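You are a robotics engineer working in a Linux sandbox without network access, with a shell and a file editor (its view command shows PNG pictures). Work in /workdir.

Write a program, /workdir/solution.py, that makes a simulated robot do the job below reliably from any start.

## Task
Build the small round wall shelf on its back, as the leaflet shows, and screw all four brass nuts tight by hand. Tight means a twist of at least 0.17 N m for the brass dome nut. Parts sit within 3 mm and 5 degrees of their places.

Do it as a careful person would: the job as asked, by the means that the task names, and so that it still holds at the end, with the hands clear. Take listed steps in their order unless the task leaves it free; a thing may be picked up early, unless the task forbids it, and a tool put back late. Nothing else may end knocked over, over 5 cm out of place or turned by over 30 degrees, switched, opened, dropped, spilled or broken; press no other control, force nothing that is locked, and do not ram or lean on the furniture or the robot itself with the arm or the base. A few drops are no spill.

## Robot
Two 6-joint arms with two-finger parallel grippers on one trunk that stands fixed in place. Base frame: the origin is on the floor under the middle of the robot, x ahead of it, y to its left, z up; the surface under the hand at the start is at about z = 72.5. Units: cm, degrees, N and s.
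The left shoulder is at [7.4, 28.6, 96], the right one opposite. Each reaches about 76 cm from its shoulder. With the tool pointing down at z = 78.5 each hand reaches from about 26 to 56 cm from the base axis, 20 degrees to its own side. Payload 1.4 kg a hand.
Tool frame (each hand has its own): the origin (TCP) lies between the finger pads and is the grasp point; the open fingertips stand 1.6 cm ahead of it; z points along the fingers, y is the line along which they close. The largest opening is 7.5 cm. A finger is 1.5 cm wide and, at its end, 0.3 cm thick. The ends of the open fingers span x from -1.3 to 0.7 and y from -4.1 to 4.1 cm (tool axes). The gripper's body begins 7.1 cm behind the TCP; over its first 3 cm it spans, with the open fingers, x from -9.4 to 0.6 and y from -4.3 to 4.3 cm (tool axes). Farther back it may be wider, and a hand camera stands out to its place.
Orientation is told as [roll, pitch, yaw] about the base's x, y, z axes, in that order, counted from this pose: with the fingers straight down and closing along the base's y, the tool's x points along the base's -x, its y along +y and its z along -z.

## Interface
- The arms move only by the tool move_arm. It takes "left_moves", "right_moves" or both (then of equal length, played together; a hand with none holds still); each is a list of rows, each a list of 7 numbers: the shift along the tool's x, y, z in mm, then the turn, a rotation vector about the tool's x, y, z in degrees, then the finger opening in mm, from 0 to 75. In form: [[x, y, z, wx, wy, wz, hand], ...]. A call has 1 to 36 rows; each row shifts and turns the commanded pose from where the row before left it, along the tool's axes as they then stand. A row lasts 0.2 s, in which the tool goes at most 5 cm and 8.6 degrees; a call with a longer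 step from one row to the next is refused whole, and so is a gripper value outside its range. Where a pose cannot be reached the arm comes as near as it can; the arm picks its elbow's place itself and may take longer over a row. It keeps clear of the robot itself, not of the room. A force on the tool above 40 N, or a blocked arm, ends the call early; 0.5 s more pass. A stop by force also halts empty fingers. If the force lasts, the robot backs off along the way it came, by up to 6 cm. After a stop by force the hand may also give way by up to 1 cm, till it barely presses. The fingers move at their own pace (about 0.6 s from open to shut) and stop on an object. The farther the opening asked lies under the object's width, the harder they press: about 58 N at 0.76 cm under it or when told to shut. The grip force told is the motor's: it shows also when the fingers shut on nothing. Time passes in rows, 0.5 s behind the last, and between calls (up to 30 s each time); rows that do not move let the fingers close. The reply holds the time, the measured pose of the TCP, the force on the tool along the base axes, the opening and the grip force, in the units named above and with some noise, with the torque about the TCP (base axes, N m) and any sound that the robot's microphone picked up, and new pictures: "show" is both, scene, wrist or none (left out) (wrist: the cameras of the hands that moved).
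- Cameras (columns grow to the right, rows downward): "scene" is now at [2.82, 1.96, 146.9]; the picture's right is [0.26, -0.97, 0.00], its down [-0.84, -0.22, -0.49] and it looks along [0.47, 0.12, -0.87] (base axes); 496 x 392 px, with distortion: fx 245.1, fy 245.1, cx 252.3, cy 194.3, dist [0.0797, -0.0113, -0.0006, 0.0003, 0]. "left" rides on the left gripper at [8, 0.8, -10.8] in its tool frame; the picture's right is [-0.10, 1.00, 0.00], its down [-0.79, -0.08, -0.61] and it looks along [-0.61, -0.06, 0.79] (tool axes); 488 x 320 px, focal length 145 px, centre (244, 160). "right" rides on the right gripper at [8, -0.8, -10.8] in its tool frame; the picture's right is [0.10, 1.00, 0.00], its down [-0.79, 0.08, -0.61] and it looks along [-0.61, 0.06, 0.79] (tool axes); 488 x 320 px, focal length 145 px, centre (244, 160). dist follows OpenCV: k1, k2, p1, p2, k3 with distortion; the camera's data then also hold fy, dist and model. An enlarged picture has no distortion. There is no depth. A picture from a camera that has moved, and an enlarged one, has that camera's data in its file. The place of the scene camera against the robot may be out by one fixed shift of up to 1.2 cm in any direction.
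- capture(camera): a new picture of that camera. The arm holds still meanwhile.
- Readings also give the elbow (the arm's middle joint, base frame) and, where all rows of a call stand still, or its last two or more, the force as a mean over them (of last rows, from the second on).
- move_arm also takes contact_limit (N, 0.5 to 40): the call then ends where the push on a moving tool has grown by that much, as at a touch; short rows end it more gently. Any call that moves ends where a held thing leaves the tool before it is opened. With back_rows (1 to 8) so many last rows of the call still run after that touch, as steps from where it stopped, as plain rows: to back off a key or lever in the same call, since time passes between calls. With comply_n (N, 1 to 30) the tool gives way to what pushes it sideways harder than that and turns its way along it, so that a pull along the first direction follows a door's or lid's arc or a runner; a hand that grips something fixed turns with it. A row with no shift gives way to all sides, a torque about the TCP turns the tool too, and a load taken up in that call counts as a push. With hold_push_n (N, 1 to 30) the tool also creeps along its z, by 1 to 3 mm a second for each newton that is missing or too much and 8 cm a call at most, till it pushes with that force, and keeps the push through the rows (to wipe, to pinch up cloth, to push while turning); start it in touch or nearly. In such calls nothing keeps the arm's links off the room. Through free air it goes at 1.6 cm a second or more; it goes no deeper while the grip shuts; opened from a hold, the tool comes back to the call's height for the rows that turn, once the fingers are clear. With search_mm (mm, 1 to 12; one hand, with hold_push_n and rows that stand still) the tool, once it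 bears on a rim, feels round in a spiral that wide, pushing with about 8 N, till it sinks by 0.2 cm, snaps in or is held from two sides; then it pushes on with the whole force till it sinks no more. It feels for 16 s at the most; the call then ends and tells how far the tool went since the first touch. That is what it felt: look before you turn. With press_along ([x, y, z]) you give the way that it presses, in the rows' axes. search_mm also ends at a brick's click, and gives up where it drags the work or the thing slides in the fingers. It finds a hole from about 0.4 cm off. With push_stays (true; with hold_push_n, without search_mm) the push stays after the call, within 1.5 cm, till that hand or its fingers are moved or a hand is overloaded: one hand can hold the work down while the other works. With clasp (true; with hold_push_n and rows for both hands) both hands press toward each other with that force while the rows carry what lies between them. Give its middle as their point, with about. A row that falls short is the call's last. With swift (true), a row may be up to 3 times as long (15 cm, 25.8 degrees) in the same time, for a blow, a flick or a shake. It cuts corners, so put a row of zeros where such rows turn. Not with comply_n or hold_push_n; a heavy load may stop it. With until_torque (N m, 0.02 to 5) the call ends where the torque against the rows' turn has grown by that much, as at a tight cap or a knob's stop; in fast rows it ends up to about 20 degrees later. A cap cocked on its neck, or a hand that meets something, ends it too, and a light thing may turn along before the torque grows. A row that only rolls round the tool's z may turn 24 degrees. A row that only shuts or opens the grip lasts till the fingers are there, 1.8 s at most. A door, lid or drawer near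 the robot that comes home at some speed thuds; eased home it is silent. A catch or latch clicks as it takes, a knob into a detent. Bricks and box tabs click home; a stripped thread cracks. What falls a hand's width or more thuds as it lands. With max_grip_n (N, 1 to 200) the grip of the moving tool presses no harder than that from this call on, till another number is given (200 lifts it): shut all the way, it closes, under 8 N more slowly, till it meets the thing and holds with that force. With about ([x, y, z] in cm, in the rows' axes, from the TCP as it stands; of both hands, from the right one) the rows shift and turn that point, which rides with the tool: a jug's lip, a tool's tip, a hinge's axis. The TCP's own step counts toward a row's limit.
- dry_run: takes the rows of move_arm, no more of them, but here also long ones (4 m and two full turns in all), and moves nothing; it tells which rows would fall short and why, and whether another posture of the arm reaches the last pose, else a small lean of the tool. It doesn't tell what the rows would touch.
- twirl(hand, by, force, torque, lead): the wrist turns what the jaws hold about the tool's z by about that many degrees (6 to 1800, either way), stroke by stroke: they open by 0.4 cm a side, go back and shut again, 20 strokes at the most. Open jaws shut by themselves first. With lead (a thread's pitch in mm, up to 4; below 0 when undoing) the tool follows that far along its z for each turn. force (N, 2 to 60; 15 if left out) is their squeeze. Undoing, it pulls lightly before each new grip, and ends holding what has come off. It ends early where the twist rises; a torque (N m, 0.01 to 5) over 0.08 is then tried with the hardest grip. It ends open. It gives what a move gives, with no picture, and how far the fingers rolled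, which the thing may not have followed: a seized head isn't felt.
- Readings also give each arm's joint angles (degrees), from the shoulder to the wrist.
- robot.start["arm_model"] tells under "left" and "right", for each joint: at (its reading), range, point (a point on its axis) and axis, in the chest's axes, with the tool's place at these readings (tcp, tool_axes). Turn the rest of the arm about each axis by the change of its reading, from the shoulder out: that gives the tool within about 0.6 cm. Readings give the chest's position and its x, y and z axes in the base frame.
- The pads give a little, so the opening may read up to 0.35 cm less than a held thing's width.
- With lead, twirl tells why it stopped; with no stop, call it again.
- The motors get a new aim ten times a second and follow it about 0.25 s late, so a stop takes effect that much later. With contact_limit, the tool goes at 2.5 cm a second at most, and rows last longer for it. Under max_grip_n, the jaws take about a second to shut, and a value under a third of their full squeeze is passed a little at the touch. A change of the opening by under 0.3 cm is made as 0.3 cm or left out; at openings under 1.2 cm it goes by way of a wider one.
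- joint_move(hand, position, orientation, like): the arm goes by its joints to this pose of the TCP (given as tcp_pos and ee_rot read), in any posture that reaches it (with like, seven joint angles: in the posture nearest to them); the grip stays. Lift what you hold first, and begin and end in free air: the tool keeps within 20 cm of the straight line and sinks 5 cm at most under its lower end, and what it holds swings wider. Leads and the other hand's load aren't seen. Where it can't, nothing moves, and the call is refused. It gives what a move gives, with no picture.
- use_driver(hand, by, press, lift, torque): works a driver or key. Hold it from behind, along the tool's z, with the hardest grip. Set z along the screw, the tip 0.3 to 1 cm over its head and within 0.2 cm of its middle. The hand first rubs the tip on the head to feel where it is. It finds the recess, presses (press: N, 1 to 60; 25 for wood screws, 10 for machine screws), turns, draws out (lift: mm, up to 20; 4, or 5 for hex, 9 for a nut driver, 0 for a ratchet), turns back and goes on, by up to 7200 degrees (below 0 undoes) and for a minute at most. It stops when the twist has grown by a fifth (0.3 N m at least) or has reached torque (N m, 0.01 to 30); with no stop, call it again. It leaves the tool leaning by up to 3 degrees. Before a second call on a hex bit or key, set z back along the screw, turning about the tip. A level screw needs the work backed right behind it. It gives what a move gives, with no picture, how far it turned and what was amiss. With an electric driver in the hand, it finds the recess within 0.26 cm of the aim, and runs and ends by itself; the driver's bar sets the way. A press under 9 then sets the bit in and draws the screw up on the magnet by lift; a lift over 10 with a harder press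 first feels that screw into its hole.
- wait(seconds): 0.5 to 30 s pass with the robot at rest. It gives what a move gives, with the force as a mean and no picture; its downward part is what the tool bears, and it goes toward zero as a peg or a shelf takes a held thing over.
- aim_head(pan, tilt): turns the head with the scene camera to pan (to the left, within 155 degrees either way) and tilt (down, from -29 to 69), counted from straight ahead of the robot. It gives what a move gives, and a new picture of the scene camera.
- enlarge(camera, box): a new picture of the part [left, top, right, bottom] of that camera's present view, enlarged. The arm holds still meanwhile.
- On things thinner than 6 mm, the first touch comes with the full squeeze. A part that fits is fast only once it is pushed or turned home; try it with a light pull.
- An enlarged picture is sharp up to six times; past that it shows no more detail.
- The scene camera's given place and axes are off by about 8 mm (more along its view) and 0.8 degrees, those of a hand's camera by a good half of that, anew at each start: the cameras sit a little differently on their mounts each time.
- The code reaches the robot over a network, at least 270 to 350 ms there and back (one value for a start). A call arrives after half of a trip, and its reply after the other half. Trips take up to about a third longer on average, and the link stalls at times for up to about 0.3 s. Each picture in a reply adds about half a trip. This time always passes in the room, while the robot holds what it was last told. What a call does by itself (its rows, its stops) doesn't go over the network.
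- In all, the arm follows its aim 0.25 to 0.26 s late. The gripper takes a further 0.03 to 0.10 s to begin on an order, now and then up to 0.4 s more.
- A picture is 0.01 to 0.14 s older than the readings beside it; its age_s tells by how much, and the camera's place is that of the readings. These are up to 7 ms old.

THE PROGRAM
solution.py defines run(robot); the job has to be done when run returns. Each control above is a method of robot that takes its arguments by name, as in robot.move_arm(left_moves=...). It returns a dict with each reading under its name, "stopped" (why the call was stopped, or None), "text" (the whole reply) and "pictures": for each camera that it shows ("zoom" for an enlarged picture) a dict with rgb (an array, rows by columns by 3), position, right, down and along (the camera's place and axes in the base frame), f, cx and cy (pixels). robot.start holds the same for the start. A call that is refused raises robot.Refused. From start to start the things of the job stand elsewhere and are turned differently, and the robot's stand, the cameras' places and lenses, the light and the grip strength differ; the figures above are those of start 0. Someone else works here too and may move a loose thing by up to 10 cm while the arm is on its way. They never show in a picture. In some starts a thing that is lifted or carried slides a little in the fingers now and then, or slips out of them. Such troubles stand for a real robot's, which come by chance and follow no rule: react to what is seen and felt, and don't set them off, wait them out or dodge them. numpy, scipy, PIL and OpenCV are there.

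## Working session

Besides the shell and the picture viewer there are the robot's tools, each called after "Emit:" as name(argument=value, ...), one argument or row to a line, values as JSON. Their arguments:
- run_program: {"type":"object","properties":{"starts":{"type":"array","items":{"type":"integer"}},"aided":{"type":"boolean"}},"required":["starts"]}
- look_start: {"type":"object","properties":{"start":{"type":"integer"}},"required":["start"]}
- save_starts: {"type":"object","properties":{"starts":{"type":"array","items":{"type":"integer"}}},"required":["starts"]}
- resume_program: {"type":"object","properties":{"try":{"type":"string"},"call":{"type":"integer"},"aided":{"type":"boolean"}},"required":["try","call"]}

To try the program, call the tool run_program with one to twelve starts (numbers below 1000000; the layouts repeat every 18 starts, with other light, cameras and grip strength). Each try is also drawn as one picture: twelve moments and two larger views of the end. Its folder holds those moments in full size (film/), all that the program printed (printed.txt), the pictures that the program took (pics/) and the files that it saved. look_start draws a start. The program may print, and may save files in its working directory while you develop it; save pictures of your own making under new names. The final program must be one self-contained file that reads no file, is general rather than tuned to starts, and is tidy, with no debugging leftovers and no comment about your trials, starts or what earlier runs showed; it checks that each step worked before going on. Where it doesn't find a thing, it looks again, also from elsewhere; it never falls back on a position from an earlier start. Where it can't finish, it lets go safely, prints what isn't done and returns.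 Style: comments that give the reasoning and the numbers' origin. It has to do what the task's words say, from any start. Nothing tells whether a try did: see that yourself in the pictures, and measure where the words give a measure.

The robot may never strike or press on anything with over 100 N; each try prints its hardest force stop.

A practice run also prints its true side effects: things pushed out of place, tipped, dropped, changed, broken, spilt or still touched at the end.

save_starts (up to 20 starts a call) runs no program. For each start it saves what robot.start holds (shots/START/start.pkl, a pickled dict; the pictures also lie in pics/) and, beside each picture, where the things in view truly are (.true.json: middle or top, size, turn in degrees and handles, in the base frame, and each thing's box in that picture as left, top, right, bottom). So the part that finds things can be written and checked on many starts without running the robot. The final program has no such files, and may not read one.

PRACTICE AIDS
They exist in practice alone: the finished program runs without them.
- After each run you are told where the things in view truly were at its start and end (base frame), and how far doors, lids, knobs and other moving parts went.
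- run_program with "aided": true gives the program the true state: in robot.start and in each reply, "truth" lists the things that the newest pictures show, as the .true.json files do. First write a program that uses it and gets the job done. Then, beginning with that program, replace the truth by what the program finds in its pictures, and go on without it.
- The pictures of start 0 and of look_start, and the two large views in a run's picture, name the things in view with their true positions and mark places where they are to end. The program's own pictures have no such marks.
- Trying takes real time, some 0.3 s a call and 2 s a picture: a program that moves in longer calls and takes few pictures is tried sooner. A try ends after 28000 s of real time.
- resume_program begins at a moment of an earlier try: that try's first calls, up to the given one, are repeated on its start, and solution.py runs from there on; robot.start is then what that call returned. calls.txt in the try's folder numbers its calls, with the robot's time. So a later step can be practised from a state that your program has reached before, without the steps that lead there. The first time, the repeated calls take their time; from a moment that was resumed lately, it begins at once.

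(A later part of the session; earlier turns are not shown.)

View /workdir/dev/m.png

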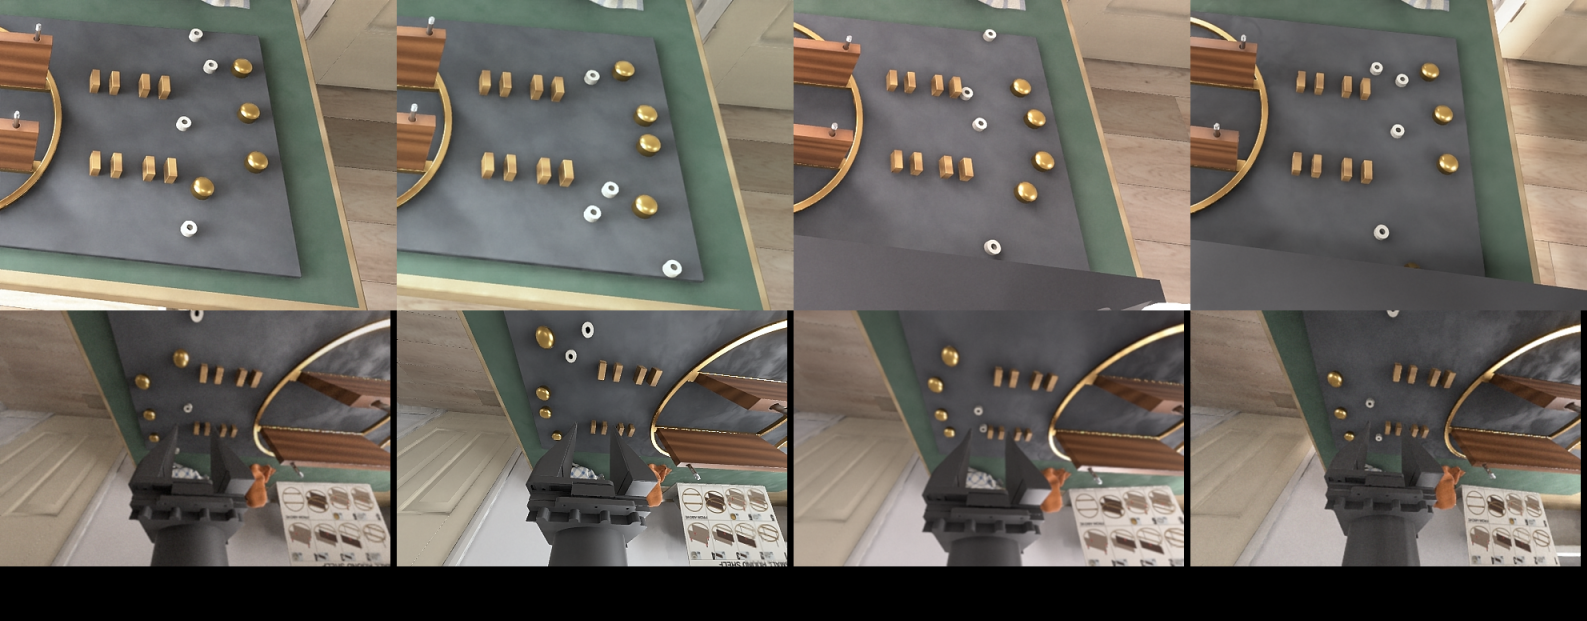

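```bash
cd /workdir; wc -l src/*.py dev/*.py; cat src/10_geometry.py
```

```text
  283 src/10_geometry.py
  283 src/20_vision.py
  302 src/30_arm.py
  174 src/40_cell.py
  128 src/50_job.py
   26 dev/arm0.py
   32 dev/base.py
    9 dev/build.py
   14 dev/cal.py
   11 dev/cal2.py
   21 dev/cal3.py
   39 dev/fing.py
   76 dev/geo.py
   45 dev/geo2.py
   78 dev/harness.py
   26 dev/kin.py
    9 dev/lib.py
   12 dev/mont.py
   30 dev/p1.py
   17 dev/reach.py
    6 dev/s1.py
   14 dev/s2.py
   60 dev/vis0.py
 1695 total
"""Builds the small round wall shelf: two planks, four spacers, the front hoop, four nuts.

The holes are only 1.5 mm wider than the rods, while the arms are soft and their
readings are out by millimetres and degrees. So every fit is steered by sight:
edge models of the parts are fitted to enlarged pictures, which gives the parts'
places and the hands' true poses, and the joints are then nudged into line.

Units are cm and degrees. Poses are 4 x 4 matrices in the base frame. A twist is a
shift (cm) and a turn (radians) about a pose's own origin, along the base's axes.
"""
import cv2
import numpy as np
from scipy.spatial.transform import Rotation

X, Y, Z = np.eye(3)
DEG = np.pi / 180


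class Trouble(Exception):
    """A step that cannot be finished."""


# ---------------------------------------------------------------- poses

def unit(v):
    return v / np.maximum(np.linalg.norm(v, axis=-1, keepdims=True), 1e-9)


def turn(vector):
    """The rotation matrix of a rotation vector in radians."""
    return cv2.Rodrigues(np.asarray(vector, float))[0]


def turn_vector(R):
    return Rotation.from_matrix(R).as_rotvec()


def pose(position=(0, 0, 0), R=np.eye(3)):
    T = np.eye(4)
    T[:3, :3], T[:3, 3] = R, position
    return T


def inverse(T):
    return pose(-T[:3, :3].T @ T[:3, 3], T[:3, :3].T)


def apply(T, points):
    return np.asarray(points, float) @ T[:3, :3].T + T[:3, 3]


def twisted(T, twist):
    return pose(T[:3, 3] + twist[:3], turn(twist[3:]) @ T[:3, :3])


def twist_between(start, end):
    return np.r_[end[:3, 3] - start[:3, 3], turn_vector(end[:3, :3] @ start[:3, :3].T)]


def shifted(T, shift):
    return pose(T[:3, 3] + shift, T[:3, :3])


def heading(T):
    """The direction of a pose's x axis seen from above, in degrees."""
    return np.arctan2(T[1, 0], T[0, 0]) / DEG


def upright(position, yaw=0.0):
    return pose(position, turn(Z * yaw * DEG))


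def spread(shift, angle):
    """The covariance of a twist with these deviations (cm, degrees; one or three of each)."""
    return np.diag(np.r_[np.ones(3) * shift, np.ones(3) * angle * DEG] ** 2)


def sliding(shift, angle):
    """The covariance of a thing that may slide and turn on its level support."""
    return spread([shift, shift, 1e-3], [1e-3, 1e-3, angle])


FINGERS_DOWN = np.diag([-1.0, 1.0, -1.0])


def hand_axes(yaw, lean):
    """Tool axes with the fingers leaning `lean` degrees from straight down toward `yaw`.

    The lean is about the closing line, so the pads stay upright and so does what they hold.
    """
    return turn(Z * yaw * DEG) @ turn(-Y * lean * DEG) @ FINGERS_DOWN


# ---------------------------------------------------------------- the parts' shapes
# Sizes as measured in pictures from many sides. A part's origin is the middle of its underside.

RING_OUTER, RING_INNER, HOOP_THICK = 15.44, 14.59, 0.82
BAR_X, BAR_HALF = (5.0, -7.0), 0.76             # the long bar and the short bar
ROD_Y, ROD_RADIUS, ROD_TOP = (11.2, 9.4), 0.29, 13.6
HOLE_RADIUS = 0.375
PLANK_HALF, PLANK_THICK, PLANK_HIGH = (13.1, 11.9), 1.39, 10.0
SPACER_RADIUS, SPACER_HIGH, SPACER_BORE = 0.8, 1.0, 0.37
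NUT_RADIUS, NUT_SIDE, NUT_HIGH = 1.22, 1.3, 1.7
BOARD_HALF, BOARD_THICK = (17.0, 47.0), 0.9
BOARD_OFFSET = 4.0                              # from the back hoop's middle to the board's, toward the front hoop
FRONT_HOOP_REST = 1.77                          # height of the blocks under the front hoop
TABLE_Z = 72.5                                  # from the robot's description
RODS = [(bar, side) for bar in (0, 1) for side in (-1, 1)]


def rod_foot(rod):
    bar, side = rod
    return np.array([BAR_X[bar], side * ROD_Y[bar], 0.0])


SAMPLE = 0.2    # spacing of the points along a modelled edge


def straight_edge(a, b, face_1, face_2, trim=0.12):
    """Edge points as rows of (point, tangent, one face's normal, the other's).

    A normal's length is its face's width: a face too thin to resolve blurs the edge.
    """
    a, b = np.asarray(a, float), np.asarray(b, float)
    length = np.linalg.norm(b - a)
    along = np.linspace(trim, length - trim, max(2, int(length / SAMPLE)))
    points = a + along[:, None] * unit(b - a)
    return np.stack(np.broadcast_arrays(points, unit(b - a), face_1, face_2), 1)


def round_edge(centre, radius, face_1, face_2):
    """A level circular edge; each face's normal is given as (outward, upward)."""
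    count = max(28, int(2 * np.pi * radius / SAMPLE))
    angle = (np.arange(count) + 0.5) * 2 * np.pi / count
    out = np.stack([np.cos(angle), np.sin(angle), 0 * angle], 1)
    return np.stack([centre + radius * out, np.cross(Z, out),
                     face_1[0] * out + face_1[1] * Z, face_2[0] * out + face_2[1] * Z], 1)


def box_edges(low, high):
    size, edges = np.subtract(high, low), []
    for k in range(3):
        i, j = (k + 1) % 3, (k + 2) % 3
        for side_i in (0, 1):
            for side_j in (0, 1):
                a = low + np.eye(3)[i] * size[i] * side_i + np.eye(3)[j] * size[j] * side_j
                edges.append(straight_edge(a, a + np.eye(3)[k] * size[k],
                                           np.eye(3)[i] * (2 * side_i - 1) * size[j],
                                           np.eye(3)[j] * (2 * side_j - 1) * size[i]))
    return edges


def box_solid(low, high, inset=0.03):
    """A convex solid as planes (A, b) with A p <= b inside; the inset spares its own edges."""
    return np.r_[np.eye(3), -np.eye(3)], np.r_[high, np.negative(low)] - inset


def post_solid(foot, radius, height):
    angle = np.arange(12) * np.pi / 6
    A = np.r_[np.stack([np.cos(angle), np.sin(angle), 0 * angle], 1), [Z, -Z]]
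    return A, A @ foot + np.r_[np.full(12, 0.93 * radius), height - 0.03, -0.03]


def placed(solid, T):
    A = solid[0] @ T[:3, :3].T
    return A, solid[1] + A @ T[:3, 3]


class Shape:
    """Fixed edges, upright cylinders (foot, radius, height) and the solids that hide things."""

    def __init__(self, edges, solids=(), posts=(), ring=False):
        self.edges, self.solids, self.posts, self.ring = np.concatenate(edges), solids, posts, ring

    def edges_from(self, eye):
        """All edges as seen from a point: a cylinder's outline moves with the eye."""
        edges = [self.edges]
        for foot, radius, height in self.posts:
            to_eye = (eye - foot) * [1, 1, 0]
            near = min(radius / max(np.linalg.norm(to_eye), 1e-3), 1.0)
            to_eye = unit(to_eye)
            for side in (-1, 1):
                a = foot + radius * (near * to_eye + side * np.sqrt(1 - near ** 2) * np.cross(Z, to_eye))
                edges.append(straight_edge(a, a + height * Z, 4 * radius * to_eye, -to_eye))
        return np.concatenate(edges)


def hoop_shape(holes):
    wide, edges, solids = RING_OUTER - RING_INNER, [], []
    for z, up in ((HOOP_THICK, wide), (0, -wide)):
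        edges.append(round_edge(z * Z, RING_OUTER, (0, up), (HOOP_THICK, 0)))
        inner = round_edge(z * Z, RING_INNER, (0, up), (-HOOP_THICK, 0))
        edges.append(inner[np.abs(inner[:, 0, :1] - BAR_X).min(1) > BAR_HALF + 0.2])
    for x in BAR_X:
        half = np.sqrt(RING_INNER ** 2 - (abs(x) + BAR_HALF) ** 2)
        low, high = np.array([x - BAR_HALF, -half, 0]), np.array([x + BAR_HALF, half, HOOP_THICK])
        edges += box_edges(low, high)[4:8]      # the four that run along the bar
        solids.append(box_solid(low, high))
    if holes:
        edges += [round_edge(rod_foot(rod) + HOOP_THICK * Z, HOLE_RADIUS, (0, 1), (0, 1)) for rod in RODS]
    return Shape(edges, solids, ring=True)


def rod_shape(rod):
    foot = rod_foot(rod) + HOOP_THICK * Z
    height = ROD_TOP - HOOP_THICK
    return Shape([round_edge(foot + (height - 0.06) * Z, ROD_RADIUS - 0.03, (0, 1), (0, 1))],
                 [post_solid(foot, ROD_RADIUS, height - 0.06)], [(foot, ROD_RADIUS, height)])


def plank_shape(bar):
    """The plank runs along its own y, as it does on the hoop."""
    high = np.array([PLANK_THICK / 2, PLANK_HALF[bar], PLANK_HIGH])
    low = high * [-1, -1, 0]
    holes = [round_edge([0, side * ROD_Y[bar], PLANK_HIGH], HOLE_RADIUS, (0, 1), (0, 1)) for side in (-1, 1)]
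    return Shape(box_edges(low, high) + holes, [box_solid(low, high)])


def spacer_shape():
    wall, foot = SPACER_RADIUS - SPACER_BORE, np.zeros(3)
    return Shape([round_edge(SPACER_HIGH * Z, SPACER_RADIUS, (0, wall), (SPACER_HIGH, 0)),
                  round_edge(foot, SPACER_RADIUS, (0, -wall), (SPACER_HIGH, 0)),
                  round_edge(SPACER_HIGH * Z, SPACER_BORE, (0, 1), (0, 1))],
                 [post_solid(foot, SPACER_RADIUS, SPACER_HIGH)], [(foot, SPACER_RADIUS, SPACER_HIGH)])


def nut_shape():
    foot = np.zeros(3)
    return Shape([round_edge(NUT_SIDE * Z, NUT_RADIUS, (0.6, 0.8), (NUT_SIDE, 0)),
                  round_edge(foot, NUT_RADIUS, (0, -1), (NUT_SIDE, 0))],
                 [post_solid(foot, NUT_RADIUS, NUT_SIDE)], [(foot, NUT_RADIUS, NUT_SIDE)])


def board_shape():
    """The job board; its origin is the middle of its top face."""
    high = np.r_[BOARD_HALF, 0.0]
    return Shape(box_edges(-high - BOARD_THICK * Z, high), [box_solid(-high - BOARD_THICK * Z, high)])


# A finger's outline as its hand camera sees it: (tool x, distance out from the pad, tool z).
FINGER = np.array([[0.6, 0, 1.65], [-0.44, 0, 1.68], [-1.68, 0, 0.4], [-3.7, 0.08, -2.8],
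                   [0.6, 0.3, 1.57], [0.58, 0.78, -1.04], [0.56, 2.16, -4.3]])
FINGER_LINES = ((0, 1), (1, 2), (2, 3), (4, 5), (5, 6), (0, 4))
FINGERTIP = 1.65    # how far the fingers reach past the TCP


def fingers_shape(width):
    corners = [(FINGER + Y * width / 2) * [1, side, 1] for side in (-1, 1)]
    toward_camera = np.array([3.0, 0, -4.0])
    return Shape([straight_edge(c[a], c[b], toward_camera, toward_camera, 0.08)
                  for c in corners for a, b in FINGER_LINES])


def gripper_solids(width):
    """The fingers, the gripper's body and its motor, a little oversize, in the tool's frame."""
    solids = [box_solid([-9.6, -6.6, -11.5], [0.9, 6.6, -6.0]), box_solid([-8, -3.6, -22], [-0.8, 3.6, -11])]
    for side in (-1, 1):
        for z_low, z_high, thick, flare in ((-1.0, 1.85, 0.95, 0.18), (-7.0, -1.0, 0.95, 0.43)):
            A = np.array([X, Z, -Z, -side * Y, [0, side, flare], [-1, 0, 0.62]])
            solids.append((A, np.array([0.72, z_high, -z_low, 0.06 - width / 2,
                                        width / 2 + thick - flare, 2.05])))
    return solids


def gripper_points(width, camera):
    """Points over the outside of the fingers, the gripper and its camera, in the tool's frame."""
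    outline = [[0.6, 0.3, 1.65], [-0.45, 0.3, 1.65], [0.6, 0, 1.65], [-0.45, 0, 1.65], [0.6, 0.55, 0.3],
               [-1.7, 0.55, 0.4], [0.6, 0.8, -1], [-2.6, 0.8, -1], [0.6, 1.5, -2.7], [-3.7, 1.5, -2.8],
               [0.6, 2.2, -4.3], [-4.6, 2.2, -4.3], [0.6, 2.2, -6], [-6, 2.2, -6]]
    fingers = [(np.array(outline) + Y * width / 2) * [1, side, 1] for side in (-1, 1)]
    body = [[x, y, z] for x in (-9.4, -6, -2.7, 0.6) for y in np.linspace(-5, 5, 9) for z in (-7.1, -11)]
    motor = [[-4.4 + 3.6 * np.cos(a), 3.6 * np.sin(a), z] for a in np.arange(8) * np.pi / 4 for z in (-14, -19, -24)]
    cube = [apply(camera, [x, y, z]) for x in (-1.4, 0, 1.4) for y in (-1.4, 0, 1.4) for z in (-2.6, -1.2, 0.2)]
    return np.concatenate([*fingers, body, motor, cube])


def clearance(points, solids):
    """How far the nearest of the points is from the nearest of the solids (never overrated)."""
    return min((points @ A.T - b).max(1).min() for A, b in solids)


# The plate that carries both arms, as the head camera shows it.
PLATE = box_solid([-20, -42, 86], [15.8, 42, 89.5])
```

```bash
cd /workdir; cat src/20_vision.py
```

```text
# ---------------------------------------------------------------- seeing

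class Frame:
    """A pose that pictures can improve, and the shape that sits there, if any.

    It rides on `parent`; `cov` is the covariance of its twist along the parent's axes.
    """

    def __init__(self, local, cov=None, parent=None, shape=None):
        self.local, self.cov, self.parent, self.shape = local, cov, parent, shape

    @property
    def T(self):
        return self.local if self.parent is None else self.parent.T @ self.local

    def rides_on(self, frame):
        return self is frame or (self.parent is not None and self.parent.rides_on(frame))

    def attach(self, parent, cov):
        """From now on it rides on another frame (or none), from where it is."""
        T = self.T
        self.local, self.cov, self.parent = T if parent is None else inverse(parent.T) @ T, cov, parent


def camera_pose(data):
    axes = np.array([data["right"], data["down"], data["along"]], float).T
    return pose(data["position"], Rotation.from_matrix(axes).as_matrix())


class Picture:
    """An undistorted picture; `blockers` are the robot's parts that hide things in it."""

    def __init__(self, data, camera, blockers=()):
        self.image = data["rgb"].astype(np.float32)
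        self.size = np.array(self.image.shape[1::-1])
        self.f, self.centre = data["f"], np.array([data["cx"], data["cy"]]) - 0.5
        self.camera, self.blockers, self.only = camera, list(blockers), None

    @property
    def T(self):
        return self.camera.T

    def project(self, points):
        p = apply(inverse(self.T), points)
        return self.f * p[..., :2] / np.maximum(p[..., 2:], 1e-3) + self.centre

    def slope(self, points):
        """How each point's pixel moves when the point does: 2 x 3 a point."""
        R = self.T[:3, :3]
        p = apply(inverse(self.T), points)
        return self.f / p[:, 2, None, None] * (R.T[:2] - (p[:, :2] / p[:, 2:])[:, :, None] * R[:, 2])

    def on_level(self, pixel, z):
        """The point at height z that shows at this pixel."""
        ray = self.T[:3, :3] @ np.r_[(np.asarray(pixel) - self.centre) / self.f, 1.0]
        return self.T[:3, 3] + ray * (z - self.T[2, 3]) / ray[2]

    def sample(self, pixels, image=None):
        pixels = np.asarray(pixels, np.float32)
        return cv2.remap(self.image if image is None else image, pixels[..., 0], pixels[..., 1],
                         cv2.INTER_LINEAR, borderMode=cv2.BORDER_REPLICATE)

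    def edge_field(self, blur):
        """Edge strength by direction (as a doubled angle), less its wider mean so that grain counts little."""
        smooth = cv2.GaussianBlur(self.image, (0, 0), 0.8)
        gx, gy = cv2.Sobel(smooth, -1, 1, 0) / 8, cv2.Sobel(smooth, -1, 0, 1) / 8
        xx, xy, yy = (gx * gx).mean(2), (gx * gy).mean(2), (gy * gy).mean(2)
        strength = np.sqrt(xx + yy) + 1e-3
        field = np.dstack([xx - yy, 2 * xy]) / (strength * (strength + 8))[..., None]
        return cv2.GaussianBlur(field, (0, 0), blur) - 0.6 * cv2.GaussianBlur(field, (0, 0), 3 * blur + 2)

    def nearest_edges(self, pixels, normals, reach):
        """For each point, how far along its normal the likeliest edge lies, and how strong it is."""
        steps = np.arange(-reach - 3, reach + 3.01, 0.5)
        line = pixels[:, None] + steps[:, None] * normals[:, None]
        beside = normals[:, None, ::-1] * [1, -1]
        profile = sum(self.sample(line + k * beside) for k in (-1, 0, 1)) / 3
        taps = np.arange(-5, 6) * 0.5
        kernel = taps * np.exp(-taps ** 2)
        slope = cv2.filter2D(profile, -1, (kernel / (kernel @ taps))[None].astype(np.float32))
        strength, steps = np.sqrt((slope[:, 5:-5] ** 2).mean(2)), steps[6:-6]
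        left, middle, right = strength[:, :-2], strength[:, 1:-1], strength[:, 2:]
        peaks = (middle >= left) & (middle > right) & (middle > 2.5)
        merit = peaks * np.sqrt(middle) * np.exp(-2 * (steps / reach) ** 2)
        best = np.arange(len(pixels)), merit.argmax(1)
        a, b, c = left[best], middle[best], right[best]
        return steps[best[1]] + 0.25 * (a - c) / np.minimum(a - 2 * b + c, -1e-6), b * peaks[best]


def hidden(eye, points, solids, rings):
    """Which points a solid or a hoop's ring hides from the eye."""
    rays, out = points - eye, np.zeros(len(points), bool)
    for A, b in solids:
        speed = rays @ A.T
        with np.errstate(divide="ignore", invalid="ignore"):
            meets = (b - A @ eye) / speed
        out |= np.where(speed < 0, meets, 0).max(1).clip(0) < np.where(speed >= 0, meets, 1).min(1).clip(max=1)
    for T in rings:
        start, rays = apply(inverse(T), eye), (points - eye) @ T[:3, :3]
        for z in (0.1, HOOP_THICK - 0.1):
            share = (z - start[2]) / np.where(abs(rays[:, 2]) < 1e-6, 1e-6, rays[:, 2])
            radius = np.linalg.norm(start[:2] + share[:, None] * rays[:, :2], axis=1)
            out |= (share > 0) & (share < 0.998) & (radius > RING_INNER + 0.02) & (radius < RING_OUTER - 0.02)
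    return out


class Outline:
    """The edge points of one body that one picture should show."""

    def __init__(self, picture, body, others):
        self.picture, self.body = picture, body
        eye = apply(inverse(body.T), picture.T[:3, 3])
        edges = body.shape.edges_from(eye)
        points = apply(body.T, edges[:, 0])
        depth = apply(inverse(picture.T), points)[:, 2].clip(1e-3)
        pixels = picture.project(points)
        view = unit(eye - edges[:, 0])
        facing = np.einsum("nfk,nk->nf", unit(edges[:, 2:]), view)
        widths = np.einsum("nfk,nk->nf", edges[:, 2:], view) * (picture.f / depth)[:, None]
        # Edges under 4 px apart run together; points closer than 3 px tell nothing new.
        weight = np.where(widths > 0.7, widths / 4, 1).min(1).clip(0.15, 1) ** 2 * (widths.max(1) / 3).clip(0, 1)
        spaced = np.arange(len(edges)) * 0.618 % 1 < SAMPLE * picture.f / depth / 3
        keep = np.flatnonzero(spaced & (facing.max(1) > 0.1) & (depth > 2)
                              & (pixels > 4).all(1) & (pixels < picture.size - 5).all(1))
        solids = picture.blockers + [placed(s, b.T) for b in others for s in b.shape.solids]
        keep = keep[~hidden(picture.T[:3, 3], points[keep], solids, [b.T for b in others if b.shape.ring])]
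        self.edges, self.weight = edges[keep], weight[keep]

    def place(self):
        """The points in the base frame, their pixels and the edge's normal in the picture."""
        points = apply(self.body.T, self.edges[:, 0])
        along = np.einsum("nij,nj->ni", self.picture.slope(points), self.edges[:, 1] @ self.body.T[:3, :3].T)
        return points, self.picture.project(points), unit(along)[:, ::-1] * [1, -1]

    def jacobian(self, points, free):
        """How the pixels move with the twists of the free frames."""
        slope = self.picture.slope(points)
        J = np.zeros((len(points), 2, 6 * len(free)))
        for k, frame in enumerate(free):
            sign = self.body.rides_on(frame) - self.picture.camera.rides_on(frame)
            if sign:
                axes = sign * (np.eye(3) if frame.parent is None else frame.parent.T[:3, :3])
                lever = (points - frame.T[:3, 3])[:, None]
                J[:, :, 6 * k:6 * k + 6] = np.concatenate([slope @ axes, np.cross(lever, slope) @ axes], 2)
        return J


def outlines(pictures, bodies, others=()):
    found = [Outline(picture, body, [*bodies, *others]) for picture in pictures for body in bodies
             if picture.only in (None, body)]
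    return [outline for outline in found if len(outline.edges) > 2]


def joint_covariance(frames):
    cov = np.zeros((6 * len(frames),) * 2)
    for k, frame in enumerate(frames):
        cov[6 * k:6 * k + 6, 6 * k:6 * k + 6] = frame.cov
    return cov


def coarse_fit(pictures, bodies, free, others):
    """Draws poses from the frames' uncertainty and closes in on those that lie best on edges."""
    seen = outlines(pictures, bodies, others)
    if not seen:
        return
    stride = 1 + sum(len(o.edges) for o in seen) // 600
    views = []
    for picture in pictures:
        parts = []
        for outline in (o for o in seen if o.picture is picture):
            points, pixels, n = (a[::stride] for a in outline.place())
            direction = np.stack([n[:, 0] ** 2 - n[:, 1] ** 2, 2 * n[:, 0] * n[:, 1]], 1)
            parts.append((pixels, outline.jacobian(points, free), direction))
        if parts:
            views.append((picture, *map(np.concatenate, zip(*parts))))
    random = np.random.default_rng(0)
    mean, cov = np.zeros(6 * len(free)), joint_covariance(free)
    prior = np.linalg.inv(cov)
    for _ in range(9):
        twists = mean + random.standard_normal((900, len(mean))) @ np.linalg.cholesky(cov).T
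        score, widest = 0, 0
        for picture, pixels, J, direction in views:
            moves = (twists @ J.reshape(-1, len(mean)).T).reshape(len(twists), -1, 2)
            scatter = moves.std(0).mean()
            widest = max(widest, scatter)
            field = picture.edge_field(np.clip(scatter / 4, 1.0, 5.0))
            score = score + np.einsum("cnk,nk->c", picture.sample(pixels + moves, field), direction)
        score -= 0.01 * np.ptp(score) * np.einsum("ci,ij,cj->c", twists, prior, twists) / 2
        best = twists[np.argsort(-score)[:30]]
        mean, cov = best[:10].mean(0), 0.7 * np.cov(best.T) + 0.12 * cov
        if widest < 1.5:
            break
    for k, frame in enumerate(free):
        frame.local = twisted(frame.local, mean[6 * k:6 * k + 6])


def fit(pictures, bodies, free, others=(), coarse=True):
    """Moves the free frames till the bodies' edges lie on the pictures' edges.

    `others` only hide things. Returns for each body the share of its edge points
    that found an edge within a pixel, and how many points there were.
    """
    starts, prior = [frame.local for frame in free], np.linalg.inv(joint_covariance(free))
    if coarse and free:
        coarse_fit(pictures, bodies, free, others)
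    information, seen = prior, []
    for number, reach in enumerate((5, 3.5, 2.5, 2, 2) if free else (2,)):
        if number in (0, 2):
            seen = outlines(pictures, bodies, others)
        for outline in seen:
            _, pixels, normals = outline.place()
            offset, outline.strength = outline.picture.nearest_edges(pixels, normals, reach)
            outline.found = pixels + offset[:, None] * normals
        for _ in range(3 if free else 0):
            information = prior.copy()
            pull = prior @ np.concatenate([twist_between(f.local, T) for f, T in zip(free, starts)])
            for outline in seen:
                points, pixels, normals = outline.place()
                J = np.einsum("ni,nij->nj", normals, outline.jacobian(points, free))
                miss = ((outline.found - pixels) * normals).sum(1)
                # Neighbouring points err alike, so each counts as if it were 1.4 px uncertain.
                weight = 0.5 * outline.weight * (outline.strength / 15).clip(0, 1)
                weight /= 1 + (miss / (0.25 * reach)) ** 2
                information += J.T @ (J * weight[:, None])
                pull += J.T @ (miss * weight)
            step = np.linalg.solve(information, pull)
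            for k, frame in enumerate(free):
                frame.local = twisted(frame.local, step[6 * k:6 * k + 6])
    cov = np.linalg.inv(information)
    for k, frame in enumerate(free):
        frame.cov = cov[6 * k:6 * k + 6, 6 * k:6 * k + 6]
    hits = {body: [] for body in bodies}
    for outline in seen:
        _, pixels, normals = outline.place()
        miss = ((outline.found - pixels) * normals).sum(1)
        hits[outline.body].extend((abs(miss) < 1) & (outline.strength > 3.5))
    return {body: (np.mean(hit) if hit else 0.0, len(hit)) for body, hit in hits.items()}


def support(result, bodies):
    """The share of the edge points of these bodies that a fit found."""
    return sum(result[b][0] * result[b][1] for b in bodies) / max(sum(result[b][1] for b in bodies), 1)


def search_level(picture, shape, z, centre, half, yaws, count=1):
    """The best poses of a shape standing at height z within `half` (x, y) of a centre."""
    field = picture.edge_field(max(1.0, 0.4 * picture.f / np.linalg.norm(picture.T[:3, 3] - np.r_[centre, z])))
    grid = np.stack(np.meshgrid(np.arange(-half[0], half[0], 0.7), np.arange(-half[1], half[1], 0.7), [0]), -1)
    grid, found = grid.reshape(-1, 3), []
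    for yaw in yaws:
        body = Frame(upright(np.r_[centre, z], yaw), shape=shape)
        outline = Outline(picture, body, [body])
        if len(outline.edges) < 10:
            continue
        points, _, n = (a[::1 + len(outline.edges) // 130] for a in outline.place())
        direction = np.stack([n[:, 0] ** 2 - n[:, 1] ** 2, 2 * n[:, 0] * n[:, 1]], 1)
        pixels = picture.project(points + grid[:, None])
        inside = ((pixels > 0) & (pixels < picture.size - 1)).all(2)
        score = (np.einsum("cnk,nk->cn", picture.sample(pixels, field), direction) * inside).mean(1)
        found += [(score[k], shifted(body.T, grid[k])) for k in np.argsort(-score)[:60]]
    best = []
    for _, T in sorted(found, key=lambda item: -item[0]):
        if all(np.linalg.norm(T[:3, 3] - other[:3, 3]) > 4 for other in best):
            best.append(T)
    return best[:count]


def view_box(data, T, points, margin):
    """The box of a camera's plain picture that holds these points with a margin (cm) round them."""
    p = apply(inverse(T), points)
    p[:, 2] = p[:, 2].clip(2)
    flat = p[:, :2] / p[:, 2:]
    k = data.get("dist", (0, 0))
    radius = (flat ** 2).sum(1, keepdims=True).clip(max=3)
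    pixels = data["f"] * flat * (1 + k[0] * radius + k[1] * radius ** 2) + [data["cx"], data["cy"]]
    size = np.array(data["rgb"].shape[1::-1], float)
    pad = margin * data["f"] / p[:, 2:]
    low, high = (pixels - pad).min(0).clip(0, size), (pixels + pad).max(0).clip(0, size)
    half = size / 2 * np.clip(((high - low) / size).max(), 1 / 6, 1)    # sharp up to six times
    middle = np.clip((low + high) / 2, half, size - half)
    return [int(round(v)) for v in (*(middle - half), *(middle + half))]
```

```bash
cd /workdir; cat src/30_arm.py
```

```text
# ---------------------------------------------------------------- the arms
# Each joint is a spring between its command and its reading, with dry friction. All
# figures are per joint, shoulder to wrist, from watching the joints follow commands.

STIFFNESS = np.array([80, 80, 80, 5.2, 5.2, 5.2]) * DEG     # N m a degree
DEAD_BAND = np.array([0.4, 1.5, 0.95, 0.75, 0.65, 0.68])    # degrees that a moving joint trails
PULSE_FLOOR = np.array([0.9, 2.9, 1.85, 1.25, 1.1, 1.2])    # a one-row pulse under this moves nothing
PULSE_GAIN = np.array([0.4, 0.9, 0.9, 0.4, 0.4, 0.4])       # degrees moved for each degree beyond it
WIND_UP = np.array([0.68, 0.14, 0.14, 0.13, 0.15, 0.07])    # share of the lag that the link trails its motor
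ELBOW_STRAIGHT = 13.8
ROW_SHIFT, ROW_TURN = 4.8, 8.3      # just under the limits for a row


def joint_turns(axes, degrees):
    return Rotation.from_rotvec(axes * (degrees * DEG)[:, None]).as_matrix()


class Arm:
    """One arm: its kinematics, what the pictures taught about its errors, and its moves."""

    JOINTS = [0, 1, 3, 4, 5, 6]     # the readings list a seventh joint, which is locked

    def __init__(self, robot, side):
        self.robot, self.side = robot, side
        start = robot.start
        model, chest = start["arm_model"][side], np.array(start["chest position"])
        self.at, self.limits = np.array(model["at"])[self.JOINTS], np.array(model["range"])[self.JOINTS]
        self.pivots, self.axes = np.array(model["point"])[self.JOINTS] + chest, unit(np.array(model["axis"])[self.JOINTS])
        self.home = pose(model["tcp"] + chest, Rotation.from_matrix(np.transpose(model["tool_axes"])).as_matrix())
        self.opening, self.held = 7.5, None
        self.load = None                                # (weight in N, its middle in the tool's frame)
        self.bias = np.zeros(6)                         # the middle of each dead band, as found
        self.band, self.floor = DEAD_BAND.copy(), PULSE_FLOOR.copy()
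        self.q = self.command = self.at
        count = self.error_terms(self.at).shape[1]
        self.error, self.error_cov = np.zeros(count), np.eye(count)
        self.tool = Frame(self.home)
        self.read(start)
        self.view = start["pictures"][side]
        mount = inverse(self.read_pose(start)) @ camera_pose(self.view)
        self.camera = Frame(mount, spread(0.45, 0.6), self.tool)

    # ---- kinematics

    def chain(self, q):
        """The tool's pose at these joint readings, with a point on each joint's axis and the axis."""
        R, shift, points, axes = np.eye(3), np.zeros(3), [], []
        for point, axis, step in zip(self.pivots, self.axes, joint_turns(self.axes, q - self.at)):
            points.append(R @ point + shift)
            axes.append(R @ axis)
            R, shift = R @ step, shift + R @ (point - step @ point)
        return pose(shift, R) @ self.home, np.array(points), np.array(axes)

    def jacobian(self, q, at=None):
        """The twist at a point (the TCP if none is given) for a degree of each joint."""
        T, points, axes = self.chain(q)
        return np.r_[np.cross(axes, (T[:3, 3] if at is None else at) - points).T, axes.T] * DEG

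    def load_torque(self, q):
        if self.load is None:
            return np.zeros(6)
        weight, middle = self.load
        return self.jacobian(q, apply(self.chain(q)[0], middle))[2] / DEG / 100 * weight

    def error_terms(self, q):
        """The ways in which the true tool may differ from the read one, each scaled to its usual size."""
        T, points, axes = self.chain(q)
        J, R = self.jacobian(q), T[:3, :3]
        # Masses (kg) of elbow, wrist and hand, and how many joints carry each.
        masses = ((points[2], 1.0, 2), (points[3], 1.0, 3), (apply(T, [-4, 0, -10]), 0.8, 6))
        torque = self.load_torque(q) + sum(
            0.1 * mass * np.cross(axes, at - points)[:, 2] * (np.arange(6) < joints) for at, mass, joints in masses)
        base = np.block([[np.eye(3), np.cross(np.eye(3), T[:3, 3] - points[0]).T * DEG], [0 * R, np.eye(3) * DEG]])
        return np.hstack([
            J * 0.12,                                               # what holds only near this posture
            J * 1.5,                                                # zero errors
            J * torque * [0, 0.15, 0.3, 0.8, 0.8, 0.5],             # sag
            J * np.sin(q * DEG) * 0.8, J * np.cos(q * DEG) * 0.8,   # errors that vary round the turn
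            np.block([[R * 0.25, 0 * R], [0 * R, R * 0.6 * DEG]]),  # the gripper's seat
            base * [0.9, 0.9, 0.5, 0.6, 0.6, 0.8]])                 # the arm's stand, as the head sees it

    def predict(self, q):
        """Where the tool truly is at these readings, as far as is known."""
        return twisted(self.chain(q)[0], self.error_terms(q) @ self.error)

    def solve(self, T, seed=None):
        """The readings that put the tool at T, or None if it cannot get there with some room to spare."""
        if seed is None:
            to_goal = T[:3, 3] - 20 * T[:3, 2] - self.pivots[0]
            seed = np.array([np.arctan2(to_goal[1], to_goal[0]) / DEG * self.axes[0, 2], 30, 75, 55, 90, 0])
        low, high = self.limits[:, 0] + 3, self.limits[:, 1] - 3
        low[2] = ELBOW_STRAIGHT + 12
        q, scale = np.clip(seed, low, high), np.array([1, 1, 1, 20, 20, 20])
        for count in range(30):
            if count % 4 == 0:
                offset = self.error_terms(q) @ self.error
            miss = twist_between(twisted(self.chain(q)[0], offset), T) * scale
            if np.linalg.norm(miss) < 0.01 and count % 4 == 0:
                return q
            J = self.jacobian(q) * scale[:, None]
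            step = np.linalg.solve(J.T @ J + 2e-5 * np.eye(6), J.T @ miss)
            q = np.clip(q + step / max(1, abs(step).max() / 20), low, high)
        return None

    # ---- readings

    def read_pose(self, reply):
        R = Rotation.from_euler("xyz", reply[self.side + "_ee_rot"], degrees=True).as_matrix()
        return pose(reply[self.side + "_tcp_pos"], R @ FINGERS_DOWN)

    def read(self, reply):
        # The angles come in tenths of a degree; the pose, in tenths of a millimetre, sharpens them.
        q = np.array(reply[self.side + "_joint angles"])[self.JOINTS]
        scale = 1 / np.array([0.012, 0.012, 0.012, 0.04 * DEG, 0.04 * DEG, 0.04 * DEG])
        miss = twist_between(self.chain(q)[0], self.read_pose(reply))
        q = q + np.linalg.lstsq(np.r_[self.jacobian(q) * scale[:, None], np.eye(6) / 0.04],
                                np.r_[miss * scale, np.zeros(6)], rcond=None)[0]
        # What was learnt about this one posture fades as the joints move on.
        moved = np.linalg.norm(q - self.q)
        keep = np.ones(len(self.error))
        keep[:6] = np.exp(-moved / 30 - 0.04 * min(moved / 0.1, 1))
        self.error = self.error * keep
        self.error_cov = self.error_cov * np.outer(keep, keep) + np.diag(1 - keep ** 2)
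        self.q, self.width = q, reply[self.side + "_width"]
        self.moment = np.array(reply[self.side + "_moment"])
        self.update_tool()

    def update_tool(self):
        terms = self.error_terms(self.q)
        self.tool.local = self.predict(self.q)
        self.tool.cov = terms @ self.error_cov @ terms.T

    def doubt(self, factor):
        self.error_cov = self.error_cov * factor

    def learn(self):
        """Takes a fit of the tool's frame into the error model (a Kalman update)."""
        terms = self.error_terms(self.q)
        expected = terms @ self.error_cov @ terms.T
        gain = self.error_cov @ terms.T @ np.linalg.inv(expected)
        self.error = self.error + gain @ (twist_between(self.chain(self.q)[0], self.tool.local) - terms @ self.error)
        self.error_cov = self.error_cov - gain @ (expected - self.tool.cov) @ gain.T

    def solids(self):
        """The arm's links and gripper, a little oversize."""
        _, points, _ = self.chain(self.q)
        joints = [*points[1:4], apply(self.tool.T, [-4.4, 0, -12])]
        solids = [placed(solid, self.tool.T) for solid in gripper_solids(self.width)]
        for a, b in zip(joints, joints[1:]):
            along = unit(b - a)
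            across = unit(np.cross(along, [0.1, 1, 0.1]))
            box = box_solid([-5, -5, -5], [5, 5, np.linalg.norm(b - a) + 3])
            solids.append(placed(box, pose(a, np.transpose([np.cross(across, along), across, along]))))
        return solids

    def points(self, width=None):
        """Points over the hand and what it holds, in the tool's frame."""
        points = gripper_points(self.width if width is None else width, self.camera.local)
        if self.held is not None:
            points = np.r_[points, apply(self.held.local, self.held.shape.edges[::9, 0])]
        return points

    # ---- moves

    def resting(self, q):
        """The command under which the joints rest at q in the middle of their dead bands."""
        return q + self.bias + self.load_torque(q) / STIFFNESS

    def play(self, commands, **options):
        """Sends joint commands as rows, one each, or more where a step is too long for one."""
        rows, T = [], self.chain(self.command)[0]
        for command in commands:
            command = np.clip(command, self.limits[:, 0] + 0.3, self.limits[:, 1] - 0.3)
            step = twist_between(T, self.chain(command)[0])
            count = 1 + int(1.02 * max(np.linalg.norm(step[:3]) / ROW_SHIFT, np.linalg.norm(step[3:]) / DEG / ROW_TURN))
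            for between in np.linspace(self.command, command, count + 1)[1:]:
                following = self.chain(between)[0]
                local = inverse(T) @ following
                rows.append([*(local[:3, 3] * 10).tolist(), *(turn_vector(local[:3, :3]) / DEG).tolist(), self.opening * 10])
                T = following
            self.command = command
        for first in range(0, len(rows), 36):
            reply = self.robot.move_arm(**{self.side + "_moves": rows[first:first + 36]}, **options)
            self.read(reply)
            if reply["stopped"] or "out of reach" in reply["text"]:
                self.lost_command()
                return False
        return True

    def lost_command(self):
        """After a stop the robot commands about the pose that it reads; the bias takes up the rest."""
        self.command = self.q

    def jump(self, q):
        """Goes to a posture through free air. The goal is absolute, so the command is known afterwards."""
        T = self.chain(q)[0]
        angles = Rotation.from_matrix(T[:3, :3] @ FINGERS_DOWN).as_euler("xyz", degrees=True)
        reply = self.robot.joint_move(hand=self.side, position=T[:3, 3].tolist(), orientation=angles.tolist(),
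                                      like=np.insert(q, 2, 0).tolist())
        self.command = q
        self.read(reply)

    def follow(self, path, free=True, **options):
        """Runs through postures, one a row, leading each joint by its friction, and comes to rest.

        In `free` air, whatever a joint falls short by is taken into its bias.
        """
        path = np.array([self.q, *path])
        ahead = path[np.minimum(np.arange(1, len(path)) + 1, len(path) - 1)] - path[:-1]
        way = np.where(abs(ahead) > 0.01, np.sign(ahead), 0) * (np.ptp(path, axis=0) > 0.15)
        commands = [self.resting(q) + self.band * w for q, w in zip(path[1:], way)]
        done = self.play(commands + commands[-1:] * 3 + [self.resting(path[-1])], **options)
        dlog(self, path, way[-1], commands[-1], free)  #D
        if done and free:
            short = np.clip(path[-1] - self.q, -1.5, 1.5)
            self.bias += 0.55 * short
            self.band = np.clip(self.band + 0.12 * short * way[-1], 0.6 * DEAD_BAND, 1.8 * DEAD_BAND)
        return done

    def ramp(self, start, end, speed=3.0):
        """Postures from one to another, about `speed` cm or twice as many degrees a row, easing in at the end."""
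        step = twist_between(self.chain(start)[0], self.chain(end)[0])
        length = max(np.linalg.norm(step[:3]), np.linalg.norm(step[3:]) / DEG / 2, abs(end - start).max() / 2)
        count = int(length / speed) + 2
        shares = np.r_[np.arange(1, count - 1), count - 1.3, count - 1] / (count - 1)
        return [start + share * (end - start) for share in shares]

    def line(self, T, speed=1.5, start=None):
        """Postures along a straight line of the tool to T, as far as it is in reach."""
        q = self.q if start is None else start
        begin, path = self.predict(q), []
        step = twist_between(begin, T)
        count = 1 + int(max(np.linalg.norm(step[:3]), np.linalg.norm(step[3:]) / DEG / 2) / speed)
        for k in range(1, count + 1):
            q = self.solve(twisted(begin, step * k / count), q)
            if q is None:
                break
            path.append(q)
        return path, len(path) == count

    def rise(self, q, height):
        """Postures that take the hand straight up till all of it is above a height; out of reach, on an arc."""
        points = self.points()
        T = self.predict(q)
        lack = height - apply(T, points)[:, 2].min()
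        path = [q] + (self.line(shifted(T, lack * Z), 2.0, q)[0] if lack > 0.3 else [])
        while apply(self.predict(path[-1]), points)[:, 2].min() < height - 0.4 and len(path) < 25:
            path.append(path[-1] - 2 * np.eye(6)[1])
        return path

    def pulse(self, step):
        """Moves joints by fractions of a degree: a command held would stick, then slip too far."""
        before, way = self.q, np.sign(step) * (abs(step) > 0.035)
        kick = way * (self.floor + abs(step) / PULSE_GAIN)
        self.play([self.resting(before), self.resting(before) + kick, self.resting(before + step * abs(way))])
        moved = (self.q - before) * way
        lack = np.where(moved > 0.05, (abs(step) - moved) / PULSE_GAIN, 0.25 + abs(step)).clip(-1, 1)
        self.bias += 0.45 * lack * way
        self.floor = np.clip(self.floor + 0.2 * lack * abs(way), 0.6 * PULSE_FLOOR, 1.8 * PULSE_FLOOR)

    def miss(self, T, at, gap=None):
        """The twist that a point of the tool lacks to be at T, and how the joints change it.

        With a `gap`, the tool is to stand that far above T, on the arc along which the
        shoulder alone will lower it.
        """
        here = apply(self.tool.T, at)
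        miss, J = np.r_[apply(T, at) - here, twist_between(self.tool.T, T)[3:]], self.jacobian(self.q, here)
        if gap is not None:
            along_arc = np.eye(6) - np.outer(J[:, 1] / J[2, 1] * [1, 1, 0, 1, 1, 1], np.eye(6)[2])
            miss, J = along_arc @ miss + gap * np.eye(6)[2], along_arc @ J
        return miss, J

    def settle(self, T, tolerance, at=np.zeros(3), gap=None, tries=7):
        """Steers by the readings till the tool is at T within a tolerance (three shifts, three turns).

        The wrist moves finely and the big joints in jumps, so as few of those as will do are used.
        """
        scale = 1 / (np.array(tolerance) * [1, 1, 1, DEG, DEG, DEG])
        for attempt in range(tries + 1):
            miss, J = self.miss(T, at, gap)
            miss, J = miss * scale, J * scale[:, None]
            note('   settle', miss / scale / [1, 1, 1, DEG, DEG, DEG])  #D
            if abs(miss).max() < 1 or attempt == tries:
                return abs(miss).max()
            for joints in ([3, 4, 5], [2, 3, 4, 5], [0, 2, 3, 4, 5], range(6)):
                step, part = np.zeros(6), J[:, joints]
                step[joints] = np.linalg.solve(part.T @ part + 0.02 * np.eye(len(joints)), part.T @ miss)
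                if abs(miss - J @ step).max() < 0.75:
                    break
            before = self.q  #D
            if abs(step).max() > 1.3:
                self.follow(self.ramp(self.q, self.q + step / max(1, abs(step).max() / 12)))
            else:
                self.pulse(step)
            note('      step', step, 'got', self.q - before)  #D

    def set_opening(self, opening, rows=4, **options):
        self.opening = opening
        return self.play([self.command] * rows, **options)
```

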